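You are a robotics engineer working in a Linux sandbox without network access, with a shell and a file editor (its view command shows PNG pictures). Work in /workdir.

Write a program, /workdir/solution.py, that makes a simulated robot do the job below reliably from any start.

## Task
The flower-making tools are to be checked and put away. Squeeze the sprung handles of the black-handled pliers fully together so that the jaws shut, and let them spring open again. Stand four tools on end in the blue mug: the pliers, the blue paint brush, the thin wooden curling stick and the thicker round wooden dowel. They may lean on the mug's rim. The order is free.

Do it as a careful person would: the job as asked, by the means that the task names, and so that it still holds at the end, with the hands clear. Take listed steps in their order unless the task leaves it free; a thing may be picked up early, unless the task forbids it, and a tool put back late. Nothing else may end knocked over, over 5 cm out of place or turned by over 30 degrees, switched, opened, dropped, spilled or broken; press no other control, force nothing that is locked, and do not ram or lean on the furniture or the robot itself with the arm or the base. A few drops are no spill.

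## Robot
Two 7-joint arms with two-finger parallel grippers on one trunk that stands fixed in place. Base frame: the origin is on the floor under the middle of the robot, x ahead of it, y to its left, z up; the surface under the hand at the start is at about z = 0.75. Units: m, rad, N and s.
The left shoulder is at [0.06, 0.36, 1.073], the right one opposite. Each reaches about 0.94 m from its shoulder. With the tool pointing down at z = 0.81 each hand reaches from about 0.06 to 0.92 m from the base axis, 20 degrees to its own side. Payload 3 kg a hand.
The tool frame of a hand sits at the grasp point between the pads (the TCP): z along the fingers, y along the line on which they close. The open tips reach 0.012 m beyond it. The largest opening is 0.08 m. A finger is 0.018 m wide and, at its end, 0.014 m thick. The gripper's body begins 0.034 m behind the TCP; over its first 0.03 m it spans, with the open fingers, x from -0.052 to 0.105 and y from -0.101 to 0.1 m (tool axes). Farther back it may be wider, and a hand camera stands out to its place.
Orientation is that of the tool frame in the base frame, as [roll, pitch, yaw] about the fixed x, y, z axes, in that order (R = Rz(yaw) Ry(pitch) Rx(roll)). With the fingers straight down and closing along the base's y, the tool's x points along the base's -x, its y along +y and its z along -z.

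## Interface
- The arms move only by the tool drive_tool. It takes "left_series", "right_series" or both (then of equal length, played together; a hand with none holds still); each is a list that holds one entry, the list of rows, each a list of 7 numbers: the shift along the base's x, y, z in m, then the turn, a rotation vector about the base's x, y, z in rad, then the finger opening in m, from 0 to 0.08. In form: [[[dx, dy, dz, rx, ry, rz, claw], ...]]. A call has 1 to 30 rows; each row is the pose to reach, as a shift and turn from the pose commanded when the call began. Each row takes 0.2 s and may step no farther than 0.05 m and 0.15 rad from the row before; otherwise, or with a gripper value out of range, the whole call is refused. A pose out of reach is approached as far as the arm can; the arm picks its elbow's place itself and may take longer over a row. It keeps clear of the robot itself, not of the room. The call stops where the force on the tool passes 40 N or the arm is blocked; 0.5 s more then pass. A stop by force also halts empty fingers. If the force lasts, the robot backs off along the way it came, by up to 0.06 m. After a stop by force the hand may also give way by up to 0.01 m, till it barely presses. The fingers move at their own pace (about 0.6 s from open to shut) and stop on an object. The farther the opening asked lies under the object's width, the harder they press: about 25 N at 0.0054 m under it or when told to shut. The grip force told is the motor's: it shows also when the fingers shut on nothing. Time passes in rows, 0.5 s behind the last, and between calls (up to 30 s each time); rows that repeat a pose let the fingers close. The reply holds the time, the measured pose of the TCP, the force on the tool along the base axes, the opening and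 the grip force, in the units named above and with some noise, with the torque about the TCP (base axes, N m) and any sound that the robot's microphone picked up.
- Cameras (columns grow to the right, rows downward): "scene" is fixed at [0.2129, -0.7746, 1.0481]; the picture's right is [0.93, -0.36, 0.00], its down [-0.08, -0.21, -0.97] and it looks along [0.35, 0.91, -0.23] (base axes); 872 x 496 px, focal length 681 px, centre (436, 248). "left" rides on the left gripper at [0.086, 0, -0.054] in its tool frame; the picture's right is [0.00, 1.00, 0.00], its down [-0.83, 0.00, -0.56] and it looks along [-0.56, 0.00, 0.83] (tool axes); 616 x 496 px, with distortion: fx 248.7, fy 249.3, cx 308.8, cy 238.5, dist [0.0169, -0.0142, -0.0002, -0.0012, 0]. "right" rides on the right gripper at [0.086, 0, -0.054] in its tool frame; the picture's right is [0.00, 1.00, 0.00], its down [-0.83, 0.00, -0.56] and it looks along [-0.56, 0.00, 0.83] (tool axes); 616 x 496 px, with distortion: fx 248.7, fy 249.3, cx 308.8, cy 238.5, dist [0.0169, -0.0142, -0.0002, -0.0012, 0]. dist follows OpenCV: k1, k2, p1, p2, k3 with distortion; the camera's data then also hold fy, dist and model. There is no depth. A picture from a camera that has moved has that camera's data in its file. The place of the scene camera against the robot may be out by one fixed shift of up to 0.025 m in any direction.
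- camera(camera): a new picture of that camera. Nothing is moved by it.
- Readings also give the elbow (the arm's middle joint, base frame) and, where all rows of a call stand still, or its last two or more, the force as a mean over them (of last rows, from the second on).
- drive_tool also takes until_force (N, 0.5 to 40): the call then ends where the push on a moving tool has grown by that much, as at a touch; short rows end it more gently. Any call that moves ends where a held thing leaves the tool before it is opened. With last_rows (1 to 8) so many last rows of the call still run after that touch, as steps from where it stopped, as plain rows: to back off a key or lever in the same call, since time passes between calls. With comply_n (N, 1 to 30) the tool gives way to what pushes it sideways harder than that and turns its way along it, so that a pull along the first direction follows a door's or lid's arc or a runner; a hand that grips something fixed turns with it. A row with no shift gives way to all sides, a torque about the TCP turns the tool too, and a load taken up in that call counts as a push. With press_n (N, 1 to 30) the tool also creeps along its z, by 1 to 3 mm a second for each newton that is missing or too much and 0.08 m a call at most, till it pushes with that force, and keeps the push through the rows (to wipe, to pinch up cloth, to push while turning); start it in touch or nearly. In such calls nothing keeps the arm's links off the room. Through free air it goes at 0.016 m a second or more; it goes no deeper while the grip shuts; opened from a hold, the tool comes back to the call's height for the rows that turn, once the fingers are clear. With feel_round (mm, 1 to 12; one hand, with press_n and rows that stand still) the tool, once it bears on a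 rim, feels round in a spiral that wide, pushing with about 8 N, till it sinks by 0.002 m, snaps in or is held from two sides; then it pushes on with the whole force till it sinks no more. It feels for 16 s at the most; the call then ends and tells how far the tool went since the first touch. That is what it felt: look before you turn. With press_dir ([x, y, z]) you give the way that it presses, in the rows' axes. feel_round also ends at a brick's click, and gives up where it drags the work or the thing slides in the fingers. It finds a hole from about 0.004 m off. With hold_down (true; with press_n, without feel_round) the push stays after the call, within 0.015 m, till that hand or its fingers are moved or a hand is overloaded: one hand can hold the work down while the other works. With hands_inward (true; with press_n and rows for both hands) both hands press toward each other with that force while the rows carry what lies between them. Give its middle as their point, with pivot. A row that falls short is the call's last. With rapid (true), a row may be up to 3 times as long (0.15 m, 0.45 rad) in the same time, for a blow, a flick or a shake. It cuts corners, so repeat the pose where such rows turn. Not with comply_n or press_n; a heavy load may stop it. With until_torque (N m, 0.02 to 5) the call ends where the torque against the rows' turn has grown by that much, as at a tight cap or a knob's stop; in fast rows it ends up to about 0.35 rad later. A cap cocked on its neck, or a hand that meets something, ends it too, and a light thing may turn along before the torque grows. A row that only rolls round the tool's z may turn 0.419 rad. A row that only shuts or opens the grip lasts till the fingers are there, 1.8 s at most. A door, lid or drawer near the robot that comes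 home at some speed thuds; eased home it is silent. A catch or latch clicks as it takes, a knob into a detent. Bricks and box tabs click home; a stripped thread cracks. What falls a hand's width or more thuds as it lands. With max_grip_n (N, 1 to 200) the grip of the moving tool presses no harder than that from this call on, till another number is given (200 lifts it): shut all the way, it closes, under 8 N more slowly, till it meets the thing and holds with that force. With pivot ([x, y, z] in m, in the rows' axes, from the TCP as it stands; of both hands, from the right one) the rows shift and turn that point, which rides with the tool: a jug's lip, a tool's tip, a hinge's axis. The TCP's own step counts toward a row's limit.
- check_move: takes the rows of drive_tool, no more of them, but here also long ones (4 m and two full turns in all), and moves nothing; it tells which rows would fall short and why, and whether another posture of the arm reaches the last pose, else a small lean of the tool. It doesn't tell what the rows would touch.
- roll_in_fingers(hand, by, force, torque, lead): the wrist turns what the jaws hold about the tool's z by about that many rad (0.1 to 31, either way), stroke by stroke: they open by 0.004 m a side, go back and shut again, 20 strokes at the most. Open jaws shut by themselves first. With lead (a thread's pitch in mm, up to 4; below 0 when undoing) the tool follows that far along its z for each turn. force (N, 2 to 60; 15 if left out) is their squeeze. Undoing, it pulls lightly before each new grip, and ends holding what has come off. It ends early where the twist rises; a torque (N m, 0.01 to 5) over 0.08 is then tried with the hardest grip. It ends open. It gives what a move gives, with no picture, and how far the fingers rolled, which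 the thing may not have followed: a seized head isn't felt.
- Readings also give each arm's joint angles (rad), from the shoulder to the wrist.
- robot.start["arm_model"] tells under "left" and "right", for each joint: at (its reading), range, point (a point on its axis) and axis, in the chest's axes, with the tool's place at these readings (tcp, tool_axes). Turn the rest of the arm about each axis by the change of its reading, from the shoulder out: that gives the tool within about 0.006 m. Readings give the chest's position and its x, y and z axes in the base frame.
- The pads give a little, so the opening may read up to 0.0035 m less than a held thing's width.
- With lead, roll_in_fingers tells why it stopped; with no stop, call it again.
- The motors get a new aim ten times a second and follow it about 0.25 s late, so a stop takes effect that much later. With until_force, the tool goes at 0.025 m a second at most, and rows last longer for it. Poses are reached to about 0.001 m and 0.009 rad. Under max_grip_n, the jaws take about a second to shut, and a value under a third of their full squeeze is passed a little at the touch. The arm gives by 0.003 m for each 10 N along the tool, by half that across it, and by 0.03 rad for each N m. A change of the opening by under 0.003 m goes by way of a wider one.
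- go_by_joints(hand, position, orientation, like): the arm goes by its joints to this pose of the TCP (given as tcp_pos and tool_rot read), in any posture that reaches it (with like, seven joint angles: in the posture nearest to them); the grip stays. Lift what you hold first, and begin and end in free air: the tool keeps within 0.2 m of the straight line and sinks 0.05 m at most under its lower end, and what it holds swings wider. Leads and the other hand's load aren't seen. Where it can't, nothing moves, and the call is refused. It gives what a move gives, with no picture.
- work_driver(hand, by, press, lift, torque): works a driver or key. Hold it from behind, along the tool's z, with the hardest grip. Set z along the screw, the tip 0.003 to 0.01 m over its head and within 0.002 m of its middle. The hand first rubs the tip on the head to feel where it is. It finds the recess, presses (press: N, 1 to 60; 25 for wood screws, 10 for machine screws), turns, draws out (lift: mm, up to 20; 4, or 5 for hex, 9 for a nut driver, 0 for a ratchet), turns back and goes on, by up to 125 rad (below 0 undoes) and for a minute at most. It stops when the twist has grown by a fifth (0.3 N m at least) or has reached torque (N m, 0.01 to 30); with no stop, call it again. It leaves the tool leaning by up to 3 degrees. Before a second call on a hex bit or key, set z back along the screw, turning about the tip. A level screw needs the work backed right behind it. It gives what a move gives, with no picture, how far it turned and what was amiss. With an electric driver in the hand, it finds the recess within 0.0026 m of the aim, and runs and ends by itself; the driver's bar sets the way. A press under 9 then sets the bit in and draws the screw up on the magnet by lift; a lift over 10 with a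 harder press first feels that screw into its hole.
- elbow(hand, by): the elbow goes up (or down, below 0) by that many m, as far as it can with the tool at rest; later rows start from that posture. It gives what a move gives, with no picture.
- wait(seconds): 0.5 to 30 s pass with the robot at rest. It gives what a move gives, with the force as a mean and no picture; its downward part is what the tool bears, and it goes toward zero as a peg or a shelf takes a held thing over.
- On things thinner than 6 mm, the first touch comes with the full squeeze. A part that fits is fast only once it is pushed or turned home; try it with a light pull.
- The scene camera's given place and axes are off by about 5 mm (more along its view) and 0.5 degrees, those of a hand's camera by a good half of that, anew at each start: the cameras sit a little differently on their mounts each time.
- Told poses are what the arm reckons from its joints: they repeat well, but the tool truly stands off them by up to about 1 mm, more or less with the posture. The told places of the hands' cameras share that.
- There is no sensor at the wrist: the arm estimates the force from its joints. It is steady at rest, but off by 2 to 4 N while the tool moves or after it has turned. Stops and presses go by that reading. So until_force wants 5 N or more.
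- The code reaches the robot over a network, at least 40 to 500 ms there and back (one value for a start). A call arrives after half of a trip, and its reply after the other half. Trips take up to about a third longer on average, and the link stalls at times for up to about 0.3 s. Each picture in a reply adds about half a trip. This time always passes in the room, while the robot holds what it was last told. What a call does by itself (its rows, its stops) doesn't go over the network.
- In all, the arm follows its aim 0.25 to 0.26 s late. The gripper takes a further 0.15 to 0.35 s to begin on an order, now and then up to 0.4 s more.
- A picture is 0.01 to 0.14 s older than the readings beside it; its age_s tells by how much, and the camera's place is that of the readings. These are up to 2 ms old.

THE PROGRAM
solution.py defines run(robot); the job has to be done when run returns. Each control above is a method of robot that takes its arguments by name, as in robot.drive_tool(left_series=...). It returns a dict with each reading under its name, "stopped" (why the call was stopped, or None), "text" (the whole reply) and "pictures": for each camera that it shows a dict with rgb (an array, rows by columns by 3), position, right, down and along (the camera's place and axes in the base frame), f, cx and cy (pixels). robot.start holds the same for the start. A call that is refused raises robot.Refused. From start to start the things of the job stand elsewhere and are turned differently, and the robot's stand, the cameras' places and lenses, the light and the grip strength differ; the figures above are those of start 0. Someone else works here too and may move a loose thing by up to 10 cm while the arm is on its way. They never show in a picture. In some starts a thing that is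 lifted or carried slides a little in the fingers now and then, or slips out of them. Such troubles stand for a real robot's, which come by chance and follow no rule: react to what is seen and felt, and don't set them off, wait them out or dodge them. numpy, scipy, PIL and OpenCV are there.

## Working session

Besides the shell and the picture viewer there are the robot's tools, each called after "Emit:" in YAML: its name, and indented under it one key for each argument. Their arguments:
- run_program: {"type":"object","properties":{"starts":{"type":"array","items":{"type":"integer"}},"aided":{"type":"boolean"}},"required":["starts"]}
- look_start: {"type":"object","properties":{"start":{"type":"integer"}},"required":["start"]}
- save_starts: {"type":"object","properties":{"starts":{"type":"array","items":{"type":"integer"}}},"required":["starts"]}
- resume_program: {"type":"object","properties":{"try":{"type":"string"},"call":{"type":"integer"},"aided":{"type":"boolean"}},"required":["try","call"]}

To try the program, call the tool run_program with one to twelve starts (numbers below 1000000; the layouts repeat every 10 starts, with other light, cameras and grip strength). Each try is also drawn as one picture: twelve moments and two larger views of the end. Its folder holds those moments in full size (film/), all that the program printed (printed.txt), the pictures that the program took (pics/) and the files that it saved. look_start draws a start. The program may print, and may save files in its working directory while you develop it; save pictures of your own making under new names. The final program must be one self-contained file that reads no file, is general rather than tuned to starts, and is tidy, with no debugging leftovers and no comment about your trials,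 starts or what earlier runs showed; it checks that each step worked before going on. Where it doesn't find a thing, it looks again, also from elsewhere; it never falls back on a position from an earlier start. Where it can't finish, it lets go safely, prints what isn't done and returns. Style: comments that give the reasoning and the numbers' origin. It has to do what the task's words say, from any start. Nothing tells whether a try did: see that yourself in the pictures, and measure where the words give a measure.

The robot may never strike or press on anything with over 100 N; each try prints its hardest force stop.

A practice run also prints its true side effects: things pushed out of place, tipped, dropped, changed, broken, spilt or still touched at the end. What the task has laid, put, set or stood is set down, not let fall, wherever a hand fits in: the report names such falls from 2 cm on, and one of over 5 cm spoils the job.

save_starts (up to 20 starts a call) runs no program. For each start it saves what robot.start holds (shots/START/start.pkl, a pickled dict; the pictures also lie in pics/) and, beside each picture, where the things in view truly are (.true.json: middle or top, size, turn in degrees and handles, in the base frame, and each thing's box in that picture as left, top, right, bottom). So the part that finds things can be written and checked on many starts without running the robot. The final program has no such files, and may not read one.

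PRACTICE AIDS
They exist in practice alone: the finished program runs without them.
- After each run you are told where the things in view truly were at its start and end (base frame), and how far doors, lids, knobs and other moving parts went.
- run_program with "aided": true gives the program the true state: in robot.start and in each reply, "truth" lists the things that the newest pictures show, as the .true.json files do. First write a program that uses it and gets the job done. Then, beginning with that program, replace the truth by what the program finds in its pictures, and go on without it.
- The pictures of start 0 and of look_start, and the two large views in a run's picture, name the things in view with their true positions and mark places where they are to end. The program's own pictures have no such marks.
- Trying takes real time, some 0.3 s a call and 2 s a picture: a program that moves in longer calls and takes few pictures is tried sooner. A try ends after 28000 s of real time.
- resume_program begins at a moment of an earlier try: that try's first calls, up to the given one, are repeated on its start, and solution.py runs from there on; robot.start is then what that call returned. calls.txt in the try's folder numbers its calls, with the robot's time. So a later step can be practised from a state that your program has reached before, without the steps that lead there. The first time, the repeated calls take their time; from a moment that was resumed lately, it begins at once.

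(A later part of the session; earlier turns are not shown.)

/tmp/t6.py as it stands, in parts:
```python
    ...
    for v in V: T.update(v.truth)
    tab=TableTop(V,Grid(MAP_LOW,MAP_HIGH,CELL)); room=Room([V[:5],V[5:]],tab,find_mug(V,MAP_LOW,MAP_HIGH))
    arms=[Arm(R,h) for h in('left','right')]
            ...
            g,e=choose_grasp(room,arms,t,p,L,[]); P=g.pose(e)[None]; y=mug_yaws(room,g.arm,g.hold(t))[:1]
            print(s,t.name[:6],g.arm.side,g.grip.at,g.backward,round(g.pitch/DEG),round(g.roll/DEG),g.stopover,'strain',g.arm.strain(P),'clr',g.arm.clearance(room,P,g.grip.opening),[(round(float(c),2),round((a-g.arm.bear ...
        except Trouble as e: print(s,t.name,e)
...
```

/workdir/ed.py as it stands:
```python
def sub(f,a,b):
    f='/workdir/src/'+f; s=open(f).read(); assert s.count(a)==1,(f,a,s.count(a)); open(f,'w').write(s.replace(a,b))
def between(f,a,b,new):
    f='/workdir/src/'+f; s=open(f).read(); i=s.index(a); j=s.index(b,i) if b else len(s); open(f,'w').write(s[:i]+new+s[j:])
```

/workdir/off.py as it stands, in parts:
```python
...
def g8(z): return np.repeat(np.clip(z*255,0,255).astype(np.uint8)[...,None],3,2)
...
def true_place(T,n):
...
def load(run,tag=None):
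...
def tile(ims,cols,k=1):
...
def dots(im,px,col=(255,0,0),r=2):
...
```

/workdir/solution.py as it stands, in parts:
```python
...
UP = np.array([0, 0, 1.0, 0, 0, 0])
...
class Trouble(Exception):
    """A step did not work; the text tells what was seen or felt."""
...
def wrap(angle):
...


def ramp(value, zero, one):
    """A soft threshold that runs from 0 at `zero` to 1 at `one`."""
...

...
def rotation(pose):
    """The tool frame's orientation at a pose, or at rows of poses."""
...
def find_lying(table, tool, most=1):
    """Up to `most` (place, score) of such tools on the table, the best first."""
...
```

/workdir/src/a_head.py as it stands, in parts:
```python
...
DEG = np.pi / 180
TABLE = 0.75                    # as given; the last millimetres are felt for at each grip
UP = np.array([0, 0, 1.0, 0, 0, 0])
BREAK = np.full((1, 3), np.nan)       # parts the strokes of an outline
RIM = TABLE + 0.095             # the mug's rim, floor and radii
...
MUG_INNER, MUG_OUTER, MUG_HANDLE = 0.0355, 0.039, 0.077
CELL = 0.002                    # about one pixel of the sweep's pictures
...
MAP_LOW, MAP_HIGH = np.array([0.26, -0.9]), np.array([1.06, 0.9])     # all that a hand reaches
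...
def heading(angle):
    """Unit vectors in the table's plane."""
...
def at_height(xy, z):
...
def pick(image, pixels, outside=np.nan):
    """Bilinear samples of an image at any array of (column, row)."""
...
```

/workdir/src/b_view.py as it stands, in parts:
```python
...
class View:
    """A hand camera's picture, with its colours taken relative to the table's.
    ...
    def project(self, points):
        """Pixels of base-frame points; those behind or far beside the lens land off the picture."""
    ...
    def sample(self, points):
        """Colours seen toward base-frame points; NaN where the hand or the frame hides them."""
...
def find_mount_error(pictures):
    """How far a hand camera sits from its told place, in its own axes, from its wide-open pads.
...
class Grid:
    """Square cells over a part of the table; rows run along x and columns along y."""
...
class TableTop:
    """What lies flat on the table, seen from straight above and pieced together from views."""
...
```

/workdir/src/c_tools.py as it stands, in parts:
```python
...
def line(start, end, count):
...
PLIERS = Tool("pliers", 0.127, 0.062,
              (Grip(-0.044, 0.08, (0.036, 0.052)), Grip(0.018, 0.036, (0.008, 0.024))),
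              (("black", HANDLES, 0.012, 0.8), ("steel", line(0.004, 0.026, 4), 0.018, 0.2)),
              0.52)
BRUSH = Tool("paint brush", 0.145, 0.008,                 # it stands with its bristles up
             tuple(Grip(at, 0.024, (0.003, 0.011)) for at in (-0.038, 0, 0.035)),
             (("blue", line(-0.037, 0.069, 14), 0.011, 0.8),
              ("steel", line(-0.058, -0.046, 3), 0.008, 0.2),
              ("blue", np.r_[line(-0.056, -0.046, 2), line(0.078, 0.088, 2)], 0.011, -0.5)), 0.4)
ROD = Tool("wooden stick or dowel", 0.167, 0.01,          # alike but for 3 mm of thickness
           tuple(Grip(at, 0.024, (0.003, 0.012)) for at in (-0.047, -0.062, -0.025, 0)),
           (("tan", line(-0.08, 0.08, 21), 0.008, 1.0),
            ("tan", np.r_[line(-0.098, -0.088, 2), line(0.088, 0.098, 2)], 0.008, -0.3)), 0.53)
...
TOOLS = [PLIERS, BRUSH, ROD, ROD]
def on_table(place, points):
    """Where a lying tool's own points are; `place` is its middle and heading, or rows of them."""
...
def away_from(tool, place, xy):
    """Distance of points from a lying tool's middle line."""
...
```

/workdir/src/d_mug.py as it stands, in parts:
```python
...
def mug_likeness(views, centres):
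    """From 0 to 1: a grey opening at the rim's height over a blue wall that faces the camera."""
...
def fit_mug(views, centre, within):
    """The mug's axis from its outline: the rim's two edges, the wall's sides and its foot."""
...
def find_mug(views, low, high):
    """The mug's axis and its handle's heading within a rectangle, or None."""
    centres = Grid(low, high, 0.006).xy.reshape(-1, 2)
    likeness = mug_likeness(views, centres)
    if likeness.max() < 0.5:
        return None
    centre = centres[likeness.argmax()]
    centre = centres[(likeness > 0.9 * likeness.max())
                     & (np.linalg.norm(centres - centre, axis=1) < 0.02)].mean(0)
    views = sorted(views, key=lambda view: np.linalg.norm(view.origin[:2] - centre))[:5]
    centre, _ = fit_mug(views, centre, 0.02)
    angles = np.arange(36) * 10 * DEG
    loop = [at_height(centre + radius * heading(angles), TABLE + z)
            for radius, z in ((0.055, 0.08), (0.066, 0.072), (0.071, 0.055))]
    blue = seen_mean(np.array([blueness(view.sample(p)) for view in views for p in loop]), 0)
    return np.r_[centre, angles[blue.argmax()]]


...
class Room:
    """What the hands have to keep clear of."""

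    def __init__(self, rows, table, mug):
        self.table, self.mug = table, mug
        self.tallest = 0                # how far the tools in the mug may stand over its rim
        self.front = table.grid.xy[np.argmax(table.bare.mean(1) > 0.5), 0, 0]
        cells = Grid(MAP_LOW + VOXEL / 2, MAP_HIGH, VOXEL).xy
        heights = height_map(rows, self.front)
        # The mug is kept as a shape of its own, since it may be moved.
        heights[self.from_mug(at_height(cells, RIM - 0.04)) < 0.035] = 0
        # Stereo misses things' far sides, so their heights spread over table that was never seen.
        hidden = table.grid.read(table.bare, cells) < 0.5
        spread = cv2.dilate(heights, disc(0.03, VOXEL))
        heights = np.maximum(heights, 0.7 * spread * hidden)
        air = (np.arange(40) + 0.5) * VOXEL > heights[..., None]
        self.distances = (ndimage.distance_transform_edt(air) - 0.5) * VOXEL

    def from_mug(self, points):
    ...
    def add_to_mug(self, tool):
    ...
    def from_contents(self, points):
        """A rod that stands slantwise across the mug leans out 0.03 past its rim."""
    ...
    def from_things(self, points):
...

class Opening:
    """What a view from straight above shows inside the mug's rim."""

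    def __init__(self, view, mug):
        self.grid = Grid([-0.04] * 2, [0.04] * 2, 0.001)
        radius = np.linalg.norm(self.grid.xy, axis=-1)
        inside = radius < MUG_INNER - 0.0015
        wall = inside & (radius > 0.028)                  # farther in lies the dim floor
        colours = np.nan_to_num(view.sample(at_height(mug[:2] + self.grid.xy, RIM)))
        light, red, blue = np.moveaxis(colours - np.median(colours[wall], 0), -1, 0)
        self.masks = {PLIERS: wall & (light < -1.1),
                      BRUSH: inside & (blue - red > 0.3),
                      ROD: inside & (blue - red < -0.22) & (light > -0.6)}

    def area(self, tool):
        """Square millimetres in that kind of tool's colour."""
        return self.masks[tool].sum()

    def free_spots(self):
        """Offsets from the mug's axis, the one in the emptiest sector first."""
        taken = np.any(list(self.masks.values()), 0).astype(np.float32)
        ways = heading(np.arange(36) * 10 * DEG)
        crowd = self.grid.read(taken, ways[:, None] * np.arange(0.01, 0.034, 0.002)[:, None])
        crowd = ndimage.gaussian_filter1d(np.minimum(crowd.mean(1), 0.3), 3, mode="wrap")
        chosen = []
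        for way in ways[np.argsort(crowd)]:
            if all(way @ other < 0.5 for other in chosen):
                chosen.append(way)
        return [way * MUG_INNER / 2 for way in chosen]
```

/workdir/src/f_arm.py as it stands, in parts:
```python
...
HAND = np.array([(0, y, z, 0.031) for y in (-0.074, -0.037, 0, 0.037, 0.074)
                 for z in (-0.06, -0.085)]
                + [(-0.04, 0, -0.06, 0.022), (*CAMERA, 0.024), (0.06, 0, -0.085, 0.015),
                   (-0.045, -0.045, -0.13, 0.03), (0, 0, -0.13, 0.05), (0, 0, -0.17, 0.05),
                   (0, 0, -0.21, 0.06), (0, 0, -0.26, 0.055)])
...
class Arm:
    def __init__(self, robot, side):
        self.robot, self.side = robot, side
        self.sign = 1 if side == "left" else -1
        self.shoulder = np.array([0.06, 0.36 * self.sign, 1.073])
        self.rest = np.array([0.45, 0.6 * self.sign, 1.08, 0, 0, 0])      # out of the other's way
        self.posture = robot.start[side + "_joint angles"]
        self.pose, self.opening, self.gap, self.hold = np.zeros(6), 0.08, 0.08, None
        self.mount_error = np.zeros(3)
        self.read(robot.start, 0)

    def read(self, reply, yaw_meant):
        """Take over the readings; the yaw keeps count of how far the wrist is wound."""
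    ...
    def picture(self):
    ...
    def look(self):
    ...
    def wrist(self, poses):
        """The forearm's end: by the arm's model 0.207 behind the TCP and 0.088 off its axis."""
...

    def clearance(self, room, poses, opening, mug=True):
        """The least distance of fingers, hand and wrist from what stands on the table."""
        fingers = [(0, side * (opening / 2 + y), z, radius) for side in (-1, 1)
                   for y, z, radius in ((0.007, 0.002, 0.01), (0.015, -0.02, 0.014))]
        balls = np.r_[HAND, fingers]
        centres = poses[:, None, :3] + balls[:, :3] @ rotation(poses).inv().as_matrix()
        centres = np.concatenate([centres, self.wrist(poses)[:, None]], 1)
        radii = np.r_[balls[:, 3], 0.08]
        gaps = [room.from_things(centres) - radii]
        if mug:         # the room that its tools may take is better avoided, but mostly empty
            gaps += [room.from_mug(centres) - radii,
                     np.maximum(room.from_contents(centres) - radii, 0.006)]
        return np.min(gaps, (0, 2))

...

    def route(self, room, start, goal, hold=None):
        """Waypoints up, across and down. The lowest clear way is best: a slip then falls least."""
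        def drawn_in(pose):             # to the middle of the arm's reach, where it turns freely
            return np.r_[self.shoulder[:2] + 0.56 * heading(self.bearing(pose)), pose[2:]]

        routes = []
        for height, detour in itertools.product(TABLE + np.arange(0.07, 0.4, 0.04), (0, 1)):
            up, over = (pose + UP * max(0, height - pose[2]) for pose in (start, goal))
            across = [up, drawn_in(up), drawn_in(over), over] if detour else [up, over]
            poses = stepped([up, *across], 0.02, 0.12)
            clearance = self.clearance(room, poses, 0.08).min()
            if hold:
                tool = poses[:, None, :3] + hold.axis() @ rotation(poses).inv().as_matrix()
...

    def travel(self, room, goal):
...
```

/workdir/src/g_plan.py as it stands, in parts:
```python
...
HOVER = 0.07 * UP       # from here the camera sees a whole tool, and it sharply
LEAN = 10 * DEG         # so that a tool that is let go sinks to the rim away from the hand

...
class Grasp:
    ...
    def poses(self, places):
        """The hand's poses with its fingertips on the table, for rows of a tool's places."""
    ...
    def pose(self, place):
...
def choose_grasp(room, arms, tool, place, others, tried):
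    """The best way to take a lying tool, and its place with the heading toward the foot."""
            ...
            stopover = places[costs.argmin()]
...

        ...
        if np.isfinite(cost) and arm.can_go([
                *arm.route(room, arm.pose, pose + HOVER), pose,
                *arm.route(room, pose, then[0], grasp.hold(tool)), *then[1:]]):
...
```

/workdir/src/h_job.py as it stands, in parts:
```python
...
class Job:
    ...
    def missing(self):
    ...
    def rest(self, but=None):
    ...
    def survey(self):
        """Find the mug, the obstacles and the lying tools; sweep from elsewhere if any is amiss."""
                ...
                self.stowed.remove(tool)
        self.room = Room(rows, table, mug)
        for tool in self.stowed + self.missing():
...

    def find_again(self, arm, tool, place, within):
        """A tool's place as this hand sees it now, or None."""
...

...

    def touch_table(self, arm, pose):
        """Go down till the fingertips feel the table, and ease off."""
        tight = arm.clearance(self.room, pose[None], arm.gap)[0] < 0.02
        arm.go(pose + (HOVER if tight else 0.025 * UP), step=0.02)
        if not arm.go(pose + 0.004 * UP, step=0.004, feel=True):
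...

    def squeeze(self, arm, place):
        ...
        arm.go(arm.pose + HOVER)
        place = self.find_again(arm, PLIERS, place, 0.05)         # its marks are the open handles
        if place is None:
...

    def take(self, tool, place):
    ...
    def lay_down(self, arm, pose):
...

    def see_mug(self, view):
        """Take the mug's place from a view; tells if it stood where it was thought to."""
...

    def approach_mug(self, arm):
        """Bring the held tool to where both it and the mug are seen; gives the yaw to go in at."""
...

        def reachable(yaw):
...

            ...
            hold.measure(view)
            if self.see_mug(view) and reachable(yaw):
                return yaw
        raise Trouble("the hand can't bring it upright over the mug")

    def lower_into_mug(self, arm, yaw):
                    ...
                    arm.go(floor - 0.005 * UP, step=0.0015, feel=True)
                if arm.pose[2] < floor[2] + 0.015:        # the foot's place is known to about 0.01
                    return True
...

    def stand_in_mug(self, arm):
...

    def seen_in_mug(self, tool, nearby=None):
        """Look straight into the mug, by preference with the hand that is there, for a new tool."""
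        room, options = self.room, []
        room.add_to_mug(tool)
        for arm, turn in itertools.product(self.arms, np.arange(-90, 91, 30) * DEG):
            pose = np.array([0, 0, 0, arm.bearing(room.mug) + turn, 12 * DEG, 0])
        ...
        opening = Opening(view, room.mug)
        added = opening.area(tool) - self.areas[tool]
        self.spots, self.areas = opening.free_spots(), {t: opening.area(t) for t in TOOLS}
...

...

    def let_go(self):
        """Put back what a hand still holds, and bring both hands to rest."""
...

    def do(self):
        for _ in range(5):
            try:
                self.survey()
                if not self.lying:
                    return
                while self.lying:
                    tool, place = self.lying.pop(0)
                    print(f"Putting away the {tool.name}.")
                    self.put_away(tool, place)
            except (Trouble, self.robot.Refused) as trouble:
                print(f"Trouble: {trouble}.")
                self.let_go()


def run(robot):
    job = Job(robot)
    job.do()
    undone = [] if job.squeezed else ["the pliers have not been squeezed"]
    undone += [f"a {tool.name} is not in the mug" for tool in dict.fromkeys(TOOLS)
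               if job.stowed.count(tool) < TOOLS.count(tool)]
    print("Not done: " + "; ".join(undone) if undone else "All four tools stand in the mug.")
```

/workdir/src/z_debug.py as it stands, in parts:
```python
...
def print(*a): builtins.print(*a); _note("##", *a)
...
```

```bash
cd /workdir && cat >> off.py <<'E'
class FakeRobot: start=pickle.load(open('/workdir/shots/0/start.pkl','rb'))
def surveys(run):
    V=load(run,'sweep'); rows=[sorted(V[i:i+7],key=lambda v:v.origin[1]) for i in range(0,len(V)-6,7)]
    for i,r in enumerate(rows):
        e=find_mount_error([v.picture for v in r]); new=[View(v.picture,v.pose,v.gap,e) for v in r]
        for a,b in zip(new,r): a.truth=b.truth; a.n=b.n
        rows[i]=new
    return [rows[i:i+2] for i in range(0,len(rows)-1,2)]
def truth_of(V):
    T={}
    for v in V: T.update(v.truth)
    return T
def true_mug(T): t=T['spare mug']; return np.r_[t.get('top',t.get('centre'))[:2],t['yaw']*DEG]
E
cat > /tmp/a5.py <<'E'
exec(open('/workdir/off.py').read())
ims=[]
for rows in surveys('010_start8'):
    V=sum(rows,[]); T=truth_of(V); tab=TableTop(V,Grid(MAP_LOW,MAP_HIGH,CELL)); mug=find_mug(V,MAP_LOW,MAP_HIGH); room=Room(rows,tab,mug)
    h=(room.distances<0).sum(2); im=cv2.applyColorMap(np.clip(h*20,0,255).astype(np.uint8),cv2.COLORMAP_JET)[...,::-1]; im=cv2.resize(im,None,fx=5,fy=5,interpolation=0)
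    im=(0.7*im+0.3*g8(tab.bare)[:im.shape[0],:im.shape[1]]).astype(np.uint8)
    p=true_place(T,'blue paint brush'); px=lambda xy:((xy-MAP_LOW)/CELL)[...,::-1]
    dots(im,px(on_table(p,line(-0.072,0.072,20))),(255,255,255),1); dots(im,px(mug[:2]+0.039*heading(np.arange(30)*12*DEG)),(0,255,0),1)
    t=T['masking tape']; dots(im,px(t['centre'][:2]+t['size'][0]/2*heading(np.arange(30)*12*DEG)),(255,0,255),1)
    ims.append(im[100:400,350:650])
    arms=[Arm(FakeRobot,h) for h in('left','right')]
    for a in arms: print(a.side,[(g.at,b,[float(np.round(a.clearance(room,Grasp(a,g,b,pi*DEG,0).pose(p)[None],0.024)[0]*1e3)) for pi in(0,10,20,30,40)]) for g in BRUSH.grips[:2] for b in(0,1)])
tile(ims,3,1.4)
for s in range(4,14):
    rows=surveys(f'010_start{s}')[-1]; V=sum(rows,[]); m=true_mug(truth_of(V))
    c=Grid(MAP_LOW,MAP_HIGH,0.006).xy.reshape(-1,2); l=mug_likeness(V,c); d=np.linalg.norm(c-m[:2],axis=1)
    print(s,l[d<0.02].max().round(2),l[d>0.06].max().round(2),c[d>0.06][l[d>0.06].argmax()],end=' ')
    for v in load(f'010_start{s}','approach_mug'):
        c=Grid(m[:2]-.14,m[:2]+.14,0.006).xy.reshape(-1,2); l=mug_likeness([v],c); d=np.linalg.norm(c-m[:2],axis=1); print(f'{l[d<0.02].max():.2f}/{l[d>0.06].max():.2f}',end=' ')
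    print()
E
python3 /tmp/a5.py
```

```text
left [(-0.038, 0, [-5.0, -4.0, -3.0, -2.0, -2.0]), (-0.038, 1, [2.0, 1.0, 0.0, -5.0, -13.0]), (0, 0, [-11.0, -11.0, -10.0, -10.0, -10.0]), (0, 1, [-10.0, -10.0, -10.0, -10.0, -10.0])]
right [(-0.038, 0, [-5.0, -4.0, -3.0, -2.0, -2.0]), (-0.038, 1, [2.0, 1.0, 0.0, -5.0, -13.0]), (0, 0, [-11.0, -11.0, -10.0, -10.0, -10.0]), (0, 1, [-10.0, -10.0, -10.0, -10.0, -10.0])]
left [(-0.038, 0, [-7.0, -7.0, -7.0, -7.0, -7.0]), (-0.038, 1, [-6.0, -6.0, -6.0, -7.0, -7.0]), (0, 0, [-11.0, -10.0, -10.0, -10.0, -10.0]), (0, 1, [-10.0, -10.0, -10.0, -11.0, -12.0])]
right [(-0.038, 0, [-7.0, -7.0, -7.0, -7.0, -7.0]), (-0.038, 1, [-6.0, -6.0, -6.0, -7.0, -7.0]), (0, 0, [-11.0, -10.0, -10.0, -10.0, -10.0]), (0, 1, [-10.0, -10.0, -10.0, -11.0, -12.0])]
left [(-0.038, 0, [-11.0, -8.0, -5.0, -4.0, -4.0]), (-0.038, 1, [-5.0, -7.0, -10.0, -11.0, -13.0]), (0, 0, [-11.0, -10.0, -11.0, -12.0, -14.0]), (0, 1, [-15.0, -15.0, -14.0, -13.0, -12.0])]
right [(-0.038, 0, [-11.0, -8.0, -5.0, -4.0, -4.0]), (-0.038, 1, [-5.0, -7.0, -10.0, -11.0, -13.0]), (0, 0, [-11.0, -10.0, -11.0, -12.0, -14.0]), (0, 1, [-15.0, -15.0, -14.0, -13.0, -12.0])]
left [(-0.038, 0, [-10.0, -10.0, -9.0, -8.0, -7.0]), (-0.038, 1, [-10.0, -10.0, -10.0, -10.0, -19.0]), (0, 0, [-11.0, -10.0, -10.0, -11.0, -12.0]), (0, 1, [-13.0, -15.0, -14.0, -13.0, -14.0])]
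right [(-0.038, 0, [-10.0, -10.0, -9.0, -8.0, -7.0]), (-0.038, 1, [-10.0, -10.0, -10.0, -10.0, -19.0]), (0, 0, [-11.0, -10.0, -10.0, -11.0, -12.0]), (0, 1, [-13.0, -15.0, -14.0, -13.0, -14.0])]
left [(-0.038, 0, [0.0, 1.0, 2.0, 2.0, -2.0]), (-0.038, 1, [4.0, 4.0, 4.0, -5.0, -17.0]), (0, 0, [-11.0, -10.0, -10.0, -10.0, -10.0]), (0, 1, [-10.0, -10.0, -10.0, -10.0, -14.0])]
right [(-0.038, 0, [0.0, 1.0, 2.0, 2.0, -2.0]), (-0.038, 1, [4.0, 4.0, 4.0, -5.0, -17.0]), (0, 0, [-11.0, -10.0, -10.0, -10.0, -10.0]), (0, 1, [-10.0, -10.0, -10.0, -10.0, -14.0])]
4 0.51 0.35 [ 0.968 -0.78 ] 1.00/0.16 0.85/0.16 0.81/0.08 0.76/0.06 
5 0.55 0.57 [ 1.034 -0.798] 0.97/0.17 0.83/0.23 0.87/0.22 0.61/0.20 
6 0.54 0.41 [ 1.04  -0.798] 0.87/0.21 0.93/0.19 0.71/0.06 0.75/0.18 0.75/0.19 
7 0.58 0.44 [ 0.962 -0.768] 0.83/0.18 0.89/0.14 0.82/0.13 0.66/0.16 0.66/0.17 
8 0.81 0.41 [ 1.022 -0.858] 1.00/0.21 0.87/0.29 0.75/0.17 0.85/0.06 
9 0.54 0.32 [ 0.968 -0.678] 0.93/0.16 0.87/0.12 0.74/0.08 0.63/0.12 
10 0.51 0.35 [ 0.968 -0.804] 0.99/0.15 0.88/0.15 0.88/0.14 0.66/0.06 
11 0.61 0.51 [ 1.058 -0.834] 0.98/0.29 0.95/0.23 0.89/0.26 0.83/0.28 0.82/0.11 
12 0.59 0.5 [ 1.028 -0.81 ] 0.90/0.22 0.84/0.35 0.71/0.24 0.64/0.25 
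13 0.56 0.3 [ 0.872 -0.828] 0.92/0.17 0.91/0.24 0.68/0.06 0.77/0.12 0.69/0.15 0.72/0.10 
```

View /tmp/m.png

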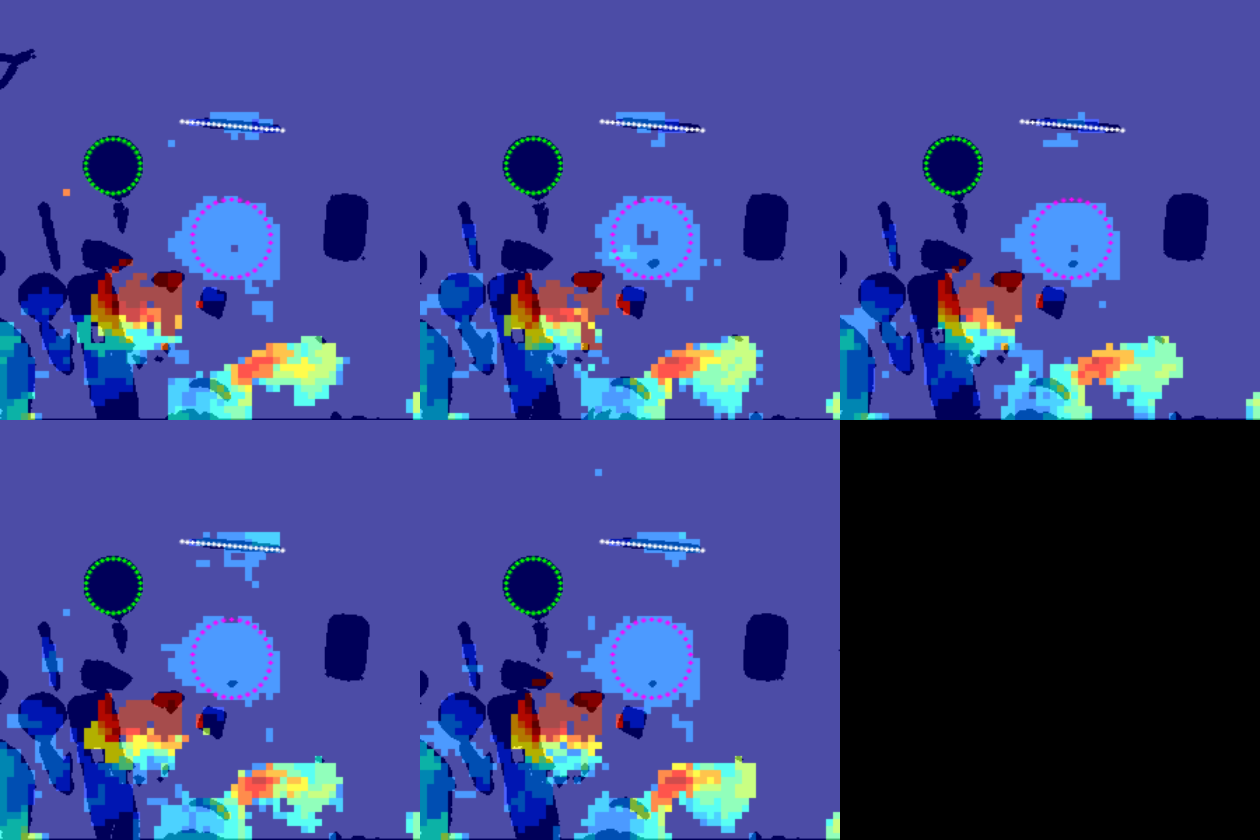

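```bash
cd /workdir && cat > /tmp/a2.py <<'E'
exec(open('/workdir/off.py').read())
ims=[]
for s,k in((5,2),(8,2),(12,1),(12,3),(11,3),(13,3),(6,2),(6,3)):
    v=load(f'010_start{s}','seen_in_mug')[k]; f,sc=fit_mug([v],true_mug(v.truth)[:2],0.02); o=Opening(v,f)
    g=Grid([-0.06]*2,[0.06]*2,0.0005); ims.append(pick(v.picture['rgb'],v.project(at_height(f+g.xy,RIM)),0))
    m=np.stack(list(o.masks.values()),-1).astype(np.uint8)*255; ims.append(cv2.resize(np.pad(m,((20,20),(20,20),(0,0))),(240,240),interpolation=0))
tile(ims,4)
E
python3 /tmp/a2.py
```

```text
(no output)
```

View /tmp/m.png

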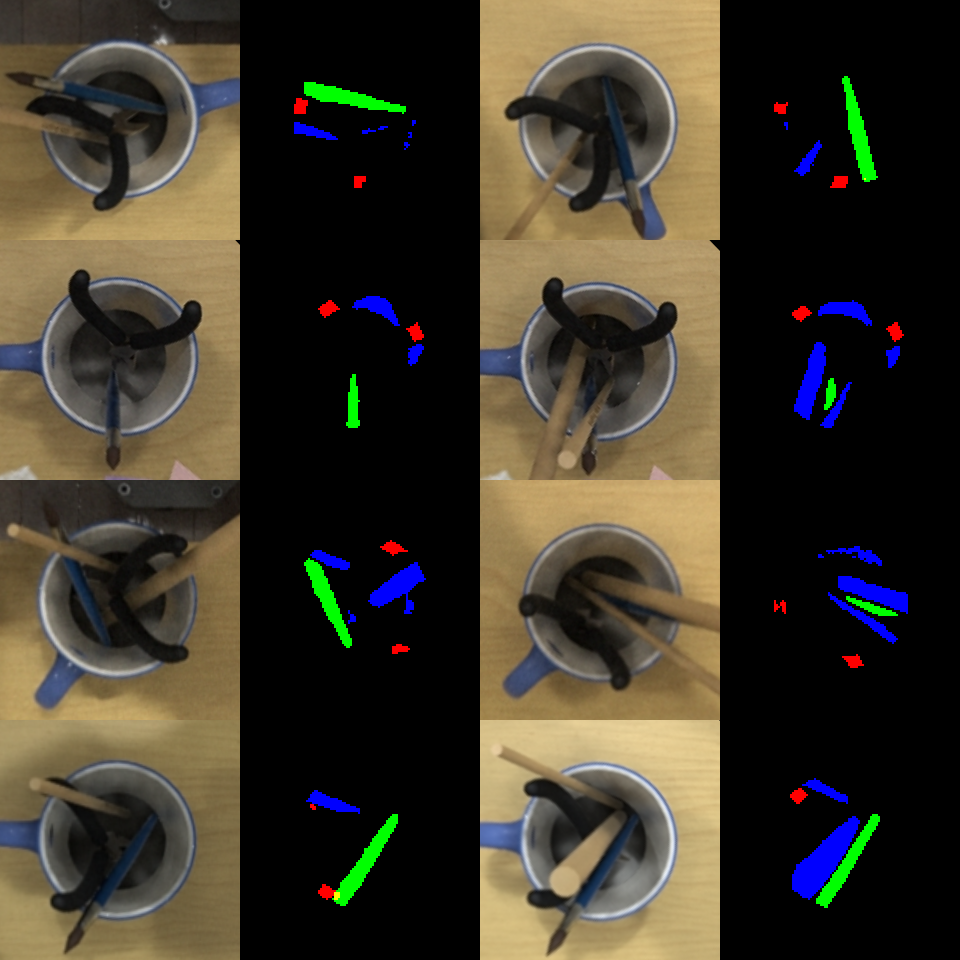

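```bash
cd /workdir && cat > /tmp/a6.py <<'E'
exec(open('/workdir/off.py').read())
g=Grid([-0.04]*2,[0.04]*2,0.001); r=np.linalg.norm(g.xy,axis=-1); inside=r<0.034; wall=inside&(r>0.028)
for run in [f'007_start{s}' for s in range(4)]+[f'010_start{s}' for s in range(4,14)]:
    C=[]
    for v in load(run,'seen_in_mug|look_into_mug'):
        f,sc=fit_mug([v],true_mug(v.truth)[:2],0.02); c=v.sample(at_height(f+g.xy,RIM)); C.append(c-np.median(c[wall],0))
    print(run,*[[int((inside&(c[...,2]-c[...,1]<h)&(c[...,0]>l)).sum()) for c in C] for h,l in((-.22,-.25),(-.26,-.3),(-.3,-.5),(-.22,-.15))])
E
python3 /tmp/a6.py
```

```text
007_start0 [0, 134, 398] [0, 135, 348] [0, 131, 212] [0, 108, 301]
007_start1 [0, 94, 243, 462] [0, 27, 244, 408] [19, 2, 230, 433] [0, 72, 209, 408]
007_start2 [42, 61, 461, 500] [8, 24, 382, 400] [1, 4, 311, 289] [8, 21, 425, 431]
007_start3 [19, 238, 508] [0, 160, 381] [0, 80, 149] [0, 187, 454]
010_start4 [0, 3, 209, 323] [0, 0, 174, 259] [0, 0, 150, 253] [0, 3, 171, 287]
010_start5 [0, 36, 93, 379] [0, 2, 63, 357] [0, 9, 53, 332] [0, 33, 84, 344]
010_start6 [0, 0, 104, 605] [0, 0, 96, 572] [0, 0, 87, 517] [0, 0, 91, 565]
010_start7 [0, 0, 186, 348] [0, 0, 176, 325] [8, 0, 165, 355] [0, 0, 169, 301]
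010_start8 [0, 35, 62, 415] [0, 0, 48, 381] [0, 0, 51, 360] [0, 28, 50, 365]
010_start9 [0, 0, 140, 386] [0, 0, 139, 380] [0, 0, 128, 372] [0, 0, 119, 344]
010_start10 [0, 6, 170, 409] [0, 0, 131, 357] [0, 0, 127, 340] [0, 6, 137, 340]
010_start11 [0, 0, 253, 290] [0, 0, 240, 283] [0, 0, 233, 302] [0, 0, 228, 254]
010_start12 [40, 174, 474, 509] [9, 123, 401, 410] [0, 54, 373, 370] [2, 42, 433, 452]
010_start13 [19, 30, 370, 434] [0, 0, 281, 347] [0, 0, 254, 263] [0, 11, 309, 370]
```

```bash
cd /workdir && cat > /tmp/a6.py <<'E'
exec(open('/workdir/off.py').read())
g=Grid([-0.04]*2,[0.04]*2,0.001); r=np.linalg.norm(g.xy,axis=-1); inside=r<0.034; wall=inside&(r>0.028); ring=(r>0.032)&(r<0.037)
for run in [f'007_start{s}' for s in range(4)]+[f'010_start{s}' for s in range(4,14)]:
    C=[]
    for v in load(run,'seen_in_mug|look_into_mug'):
        f,sc=fit_mug([v],true_mug(v.truth)[:2],0.02); c=v.sample(at_height(f+g.xy,RIM)); C.append(c-np.median(c[ring],0))
    print(run,*[[int((m&(c[...,2]-c[...,1]<h)&(c[...,0]>l)).sum()) for c in C] for m,h,l in((ring,-.25,-.7),(ring,-.3,-.6),(ring,-.34,-.7),(r<0.022,-.3,-.3))],[int((ring&(c[...,0]<-1.2)).sum()) for c in C])
E
python3 /tmp/a6.py
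```

```text
007_start0 [0, 28, 75] [0, 23, 64] [0, 17, 55] [0, 49, 158] [0, 0, 0]
007_start1 [0, 0, 56, 91] [0, 0, 48, 81] [0, 0, 45, 70] [0, 0, 75, 104] [62, 63, 69, 52]
007_start2 [0, 0, 71, 93] [0, 0, 62, 83] [0, 0, 59, 71] [0, 0, 261, 255] [80, 69, 28, 72]
007_start3 [0, 30, 94] [0, 30, 81] [0, 18, 69] [0, 6, 273] [67, 71, 64]
010_start4 [0, 0, 52, 79] [0, 0, 48, 71] [0, 0, 43, 65] [0, 0, 22, 47] [74, 86, 65, 65]
010_start5 [0, 0, 31, 89] [0, 0, 27, 84] [0, 0, 22, 80] [0, 0, 4, 90] [79, 75, 67, 64]
010_start6 [0, 0, 37, 59] [0, 0, 35, 49] [0, 0, 34, 36] [0, 0, 13, 322] [72, 77, 36, 57]
010_start7 [0, 0, 49, 96] [0, 0, 43, 83] [0, 0, 40, 76] [0, 0, 45, 40] [62, 76, 87, 31]
010_start8 [0, 0, 25, 75] [0, 0, 21, 65] [0, 0, 17, 59] [0, 0, 1, 168] [73, 83, 70, 62]
010_start9 [0, 3, 38, 88] [0, 0, 32, 79] [0, 0, 32, 74] [0, 0, 34, 106] [68, 58, 40, 58]
010_start10 [0, 3, 35, 85] [0, 0, 21, 68] [0, 0, 16, 54] [0, 0, 56, 107] [72, 65, 75, 68]
010_start11 [0, 0, 51, 75] [0, 0, 46, 67] [0, 0, 43, 61] [0, 0, 78, 52] [69, 88, 69, 98]
010_start12 [0, 12, 52, 80] [0, 2, 45, 74] [0, 0, 43, 65] [0, 0, 134, 134] [40, 84, 83, 81]
010_start13 [0, 0, 58, 79] [0, 0, 54, 69] [0, 0, 49, 62] [0, 0, 83, 123] [64, 66, 62, 52]
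```

```bash
cd /workdir && grep -h "can_go.*short" runs/010_start*/trace.txt | sed -E 's/^[0-9]+ //; s/<g<hover_over//; s/(left|right) hand would fall short: row [0-9, ]+//; s/\(1 is at the shoulder\)//; s/short by.*//' | sort | uniq -c | sort -rn | head -20
python3 - <<'E'
from ed import *
f='d_mug.py'
between(f,"class Opening",None,'''class Opening:
    """What a view from straight above shows inside the mug's rim."""

    def __init__(self, view, mug):
        self.grid = Grid([-0.04] * 2, [0.04] * 2, 0.001)
        radius = np.linalg.norm(self.grid.xy, axis=-1)
        self.lip = (radius > 0.032) & (radius < 0.037)    # farther down the wall mirrors the table
        colours = np.nan_to_num(view.sample(at_height(mug[:2] + self.grid.xy, RIM)))
        light, red, blue = np.moveaxis(colours - np.median(colours[self.lip], 0), -1, 0)
        self.masks = {PLIERS: self.lip & (light < -1.2),              # the floor may be as dark
                      BRUSH: (radius < 0.034) & (blue - red > 0.3),
                      ROD: (radius < 0.037) & (blue - red < -0.3) & (light > -0.6)}

    def area(self, tool):
        """Square millimetres in the colour of that kind of tool."""
        return np.sum(self.masks[tool] & self.lip if tool is ROD else self.masks[tool])

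    def free_spots(self):
        """Offsets from the mug's axis, the one in the emptiest sector first."""
        def crossed(mask):
            spokes = ways[:, None] * np.arange(0.01, 0.037, 0.002)[:, None]
            return np.minimum(self.grid.read(mask.astype(np.float32), spokes).sum(1) / 2, 1)

        ways = heading(np.arange(72) * 5 * DEG)
        # Between the pliers' handles the way down leads onto their joint.
        pliers = ndimage.grey_closing(crossed(self.masks[PLIERS]), 29, mode="wrap")
        crowd = np.maximum(0.5 * pliers, crossed(np.any(list(self.masks.values()), 0)))
        chosen = []
        for way in ways[np.argsort(ndimage.gaussian_filter1d(crowd, 5, mode="wrap"))]:
            if all(way @ other < 0.6 for other in chosen):
                chosen.append(way)
        return [way * MUG_INNER / 2 for way in chosen]
''')
sub(f,'''    """What the hands have to keep clear of."""

    def __init__(self, rows, table, mug):''','''    """What the hands have to keep clear of."""

    def __init__(self, rows, table, mug, lying):''')
sub(f,'''        # Stereo misses''','''        # A tool that lies along the row of views matches itself at any shift.
        for tool, place in lying:
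            heights[(away_from(tool, place, cells) < tool.width / 2 + 0.02) & (heights < 0.07)] = 0
        # Stereo misses''')
sub(f,'''    likeness = mug_likeness(views, centres)
    if likeness.max() < 0.5:''','''    centres = centres[np.linalg.norm(np.abs(centres) - SHOULDER[:2], axis=1) < 0.92]     # in reach
    likeness = mug_likeness(views, centres)
    if likeness.max() < 0.4:              # an empty mug gets about 0.9, a full one 0.55''')
sub('a_head.py','UP = np.array','SHOULDER = np.array([0.06, 0.36, 1.073])      # the left one\nUP = np.array')
sub('f_arm.py','np.array([0.06, 0.36 * self.sign, 1.073])','SHOULDER * [1, self.sign, 1]')
E
cat > /tmp/a5.py <<'E'
exec(open('/workdir/off.py').read())
for s in range(4,14):
    rows=surveys(f'010_start{s}')[-1]; V=sum(rows,[]); m=true_mug(truth_of(V))
    c=Grid(MAP_LOW,MAP_HIGH,0.006).xy.reshape(-1,2); c=c[np.linalg.norm(np.abs(c) - SHOULDER[:2], axis=1) < 0.92]; l=mug_likeness(V,c); d=np.linalg.norm(c-m[:2],axis=1)
    print(s,l[d<0.02].max().round(2),l[d>0.06].max().round(2),c[d>0.06][l[d>0.06].argmax()],(find_mug(V,MAP_LOW,MAP_HIGH)-m)*[1e3,1e3,1/DEG],end=' ')
    for v in load(f'010_start{s}','seen_in_mug'):
        o=Opening(v,fit_mug([v],m[:2],0.02)[0]); print([int(o.area(t)) for t in TOOLS[:3]],end='')
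    print()
E
python3 /tmp/a5.py
```

```text
      9 can_go<choose_grasp right (row 6: joint 7 at its end ; 
      9 can_go<choose_grasp left (row 8: joint 5, 6 at its end ; 
      7 can_go<reachable<approach_mug<stand_in_mug right (row 7: joint 7 at its end ; 
      7 can_go<reachable<approach_mug<stand_in_mug left (row 7: joint 7 at its end ; 
      6 can_go<choose_grasp left (row 7: joint 7 at its end ; 
      2 can_go<reachable<approach_mug<stand_in_mug right (row 8: joint 7 at its end ; 
      1 can_go<reachable<approach_mug<stand_in_mug left (row 8: joint 7 at its end ; 
4 0.51 0.18 [ 0.914 -0.702] [-0.5  1.  -4. ] [74, 0, 0][86, 245, 0][65, 264, 48][65, 195, 71]
5 0.55 0.23 [ 0.914 -0.684] [-1.  0. -4.] [79, 0, 0][75, 310, 0][67, 312, 27][64, 307, 84]
6 0.54 0.23 [ 0.92  -0.678] [  0.4  -0.6 363. ] [72, 0, 0][77, 350, 0][36, 365, 35][57, 310, 49]
7 0.58 0.23 [ 0.89 -0.75] [ -2.4  -2.  364. ] [62, 0, 0][76, 310, 0][87, 316, 43][31, 275, 83]
8 0.81 0.13 [ 0.818 -0.57 ] [ 0. -3.  3.] [73, 0, 0][83, 340, 0][70, 331, 21][62, 290, 65]
9 0.54 0.11 [ 0.812 -0.534] [ 0.8 -0.8  3. ] [68, 0, 0][58, 307, 0][40, 305, 32][58, 317, 79]
10 0.51 0.13 [ 0.932 -0.63 ] [  0.9  -1.  360. ] [72, 0, 0][65, 243, 0][75, 235, 21][68, 224, 68]
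11 0.61 0.19 [ 0.926 -0.618] [ -0.4  -0.6 356. ] [69, 0, 0][88, 173, 0][69, 329, 46][98, 309, 67]
12 0.59 0.17 [ 0.926 -0.612] [  0.6  -0.4 360. ] [40, 0, 0][84, 116, 2][83, 114, 45][81, 56, 74]
13 0.56 0.27 [ 0.854 -0.768] [ -2.   1. 357.] [64, 0, 0][66, 115, 0][62, 1, 54][52, 74, 69]
```

```bash
cd /workdir && python3 - <<'E'
from ed import *
sub('d_mug.py',"if likeness.max() < 0.4:              # an empty mug gets about 0.9, a full one 0.55","if likeness.max() < 0.38:             # four tools hide up to half of the opening and wall")
f='f_arm.py'
between(f,"    def clearance","    def route",'''    def clearances(self, room, poses, opening, mug=True):
        """The least distances of the fingers, and of hand and wrist, from what is on the table."""
        fingers = [(0, side * (opening / 2 + y), z, radius) for side in (-1, 1)
                   for y, z, radius in ((0.007, 0.002, 0.01), (0.015, -0.02, 0.014))]
        balls = np.r_[fingers, HAND]
        centres = poses[:, None, :3] + balls[:, :3] @ rotation(poses).inv().as_matrix()
        centres = np.concatenate([centres, self.wrist(poses)[:, None]], 1)
        radii = np.r_[balls[:, 3], 0.08]
        gaps = room.from_things(centres) - radii
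        if mug:         # the room that its tools may take is better avoided, but mostly empty
            gaps = np.min([gaps, room.from_mug(centres) - radii,
                           np.maximum(room.from_contents(centres) - radii, 0.006)], 0)
        return gaps[:, :len(fingers)].min(1), gaps[:, len(fingers):].min(1)

    def cost(self, room, poses, opening, mug=True):
        """How awkward poses are: 0 with reach and room to spare, infinite if impossible.

        The map is too coarse to rule out a place for the fingers, which go down by feel.
        """
        strain = self.strain(poses)
        fingers, hand = self.clearances(room, poses, opening, mug)
        cost = strain ** 2 + 4 * ramp(hand, 0.035, 0) ** 3 + 5 * ramp(fingers, 0.02, -0.012) ** 2
        return np.where((strain < 1) & (hand > 0.003), cost, np.inf)

''')
sub(f,"clearance = self.clearance(room, poses, 0.08).min()","clearance = np.min(self.clearances(room, poses, 0.08))")
f='h_job.py'
sub(f,"tight = arm.clearance(self.room, pose[None], arm.gap)[0] < 0.02","tight = np.min(arm.clearances(self.room, pose[None], arm.opening)) < 0.02")
sub(f,"HOVER if tight else 0.025 * UP","HOVER if tight else 0.03 * UP")
sub(f,"Room(rows, table, mug)","Room(rows, table, mug, self.lying)")
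between(f,"    def find_again","    def touch_table",'''    def find_again(self, view, tool, place, within):
        """A tool's place as this view shows it, or None."""
        grid = Grid(place[:2] - within - 0.11, place[:2] + within + 0.11, 0.001)
        finds = [find for find, _ in find_lying(TableTop([view], grid), tool, TOOLS.count(tool))
                 if np.linalg.norm(find[:2] - place[:2]) < within
                 and all(np.linalg.norm(find[:2] - at[:2]) > 0.02 for other, at in self.lying
                         if other is tool)]
        if not finds:
            return None
        found = min(finds, key=lambda find: np.linalg.norm(find[:2] - place[:2]))
        ends = 2 if tool is ROD else 1
        return np.r_[found[:2], place[2] + wrap(ends * (found[2] - place[2])) / ends]

    def follow_mug(self, view):
        """Take the mug's place from a view; gives how far it has moved, or NaN if it isn't seen."""
        before = self.room.mug
        mug = find_mug([view], before[:2] - MOVED, before[:2] + MOVED)
        if mug is None:
            return np.nan
        self.room.mug = np.r_[mug[:2], before[2]]
        return np.linalg.norm(mug[:2] - before[:2])

    def hover_over(self, tool, place):
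        """Come down over a tool, anew if it or the mug has moved; gives the grasp and its place."""
        for _ in range(4):
            grasp, place = choose_grasp(self.room, self.arms, tool, place, self.lying, self.tried)
            arm = grasp.arm
            self.rest(but=arm)
            arm.opening = 0.08                            # wide open, the fingers hide no tool
            for height in (OVERVIEW, HOVER):
                arm.travel(self.room, grasp.pose(place) + height)
                view, before = arm.look(), place
                place = self.find_again(view, tool, place, MOVED)
                if place is None:
                    self.tried.append(grasp)
                    raise Trouble("it is no longer where it was seen")
                if (np.any(np.abs(place - before) > [0.015, 0.015, 8 * DEG])
                        or height is OVERVIEW and self.follow_mug(view) > 0.02):
                    break
            else:
                return grasp, place
        raise Trouble("it shows elsewhere at each look")

''')
sub(f,"self.find_again(arm, PLIERS, place, 0.05)         # its","self.find_again(arm.look(), PLIERS, place, 0.05)      # its")
between(f,"    def see_mug","    def approach_mug","")
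sub(f,"""            if self.see_mug(view) and reachable(yaw):
""","""            moved = self.follow_mug(view)
            if np.isnan(moved):
                raise Trouble("the mug is no longer where it was seen")
            if moved < 0.02 and reachable(yaw):
""")
sub(f,"floor[2] + 0.015:        # the foot's place is known to about 0.01","floor[2] + 0.01:         # twice the error of the foot's place")
sub(f,'''    def seen_in_mug(self, tool, nearby=None):
        """Look straight into the mug, by preference with the hand that is there, for a new tool."""
        room, options = self.room, []
        room.add_to_mug(tool)
''','''    def new_in_mug(self, nearby=None):
        """Look straight into the mug; gives the kinds of tool that show more than last time."""
        room, options = self.room, []
''')
between(f,"        added = opening","    def let_go",'''        before, self.areas = self.areas, {tool: opening.area(tool) for tool in self.areas}
        self.spots = opening.free_spots()
        # The stick, which is the thinnest, covers about 25 square millimetres of the lip.
        return [tool for tool in before if self.areas[tool] > before[tool] + 10]

    def put_away(self, tool, place):
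        for _ in range(3):
            grasp = self.take(tool, place)
            if grasp.stopover is None:
                break
            place = grasp.stopover
            self.lay_down(grasp.arm, grasp.pose(place))
            self.rest()
        else:
            raise Trouble("no stopover brought it within reach of the mug")
        self.stand_in_mug(grasp.arm)
        self.room.add_to_mug(tool)
        if tool not in self.new_in_mug(grasp.arm):
            raise Trouble("it doesn't show in the mug")
        self.stowed.append(tool)
        self.tried.clear()
        self.rest()

''')
between(f,"    def do(self)",None,'''    def do(self):
        """Work till a survey finds no more tool on the table; any trouble leads to a new one."""
        def failures(item):
            return sum(away_from(*item, place[:2]) < 0.03 for place in begun)

        begun = []
        for _ in range(12):
            try:
                self.survey()
                if self.missing():                        # one that slipped may have gone in
                    self.stowed += [tool for tool in self.new_in_mug() if tool in self.missing()]
                    self.rest()
                if all(failures(item) > 4 for item in self.lying):
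                    return
                self.lying.sort(key=lambda item: max(1, failures(item)))     # the stubborn go last
                while self.lying:
                    tool, place = self.lying.pop(0)
                    begun.append(place)
                    print(f"Putting away the {tool.name}.")
                    self.put_away(tool, place)
            except (Trouble, self.robot.Refused) as trouble:
                print(f"Trouble: {trouble}.")
                self.let_go()


def run(robot):
    job = Job(robot)
    job.do()
    undone = [] if job.squeezed else ["squeezing the pliers"]
    undone += [f"standing the {tool.name} in the mug" for tool in dict.fromkeys(TOOLS)
               if job.stowed.count(tool) < TOOLS.count(tool)]
    print("Not done: " + "; ".join(undone) if undone else "All four tools stand in the mug.")
''')
sub('g_plan.py',"LEAN = 10","OVERVIEW = 0.2 * UP     # and from here wherever it may have been moved to\nMOVED = 0.14            # the 0.1 by which someone may move a thing, and a margin\nLEAN = 10")
sub('g_plan.py',"arm.route(room, arm.pose, pose + HOVER)","arm.route(room, arm.pose, pose + OVERVIEW)")
E
sed -i 's/find_mug(V,MAP_LOW,MAP_HIGH))/find_mug(V,MAP_LOW,MAP_HIGH),[])/; s/g.arm.clearance(/g.arm.clearances(/' /tmp/t6.py; ./build.sh; python3 -m pyflakes solution.py 2>&1 | head
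```

```text
1278 solution.py
python3.13: No module named pyflakes
```

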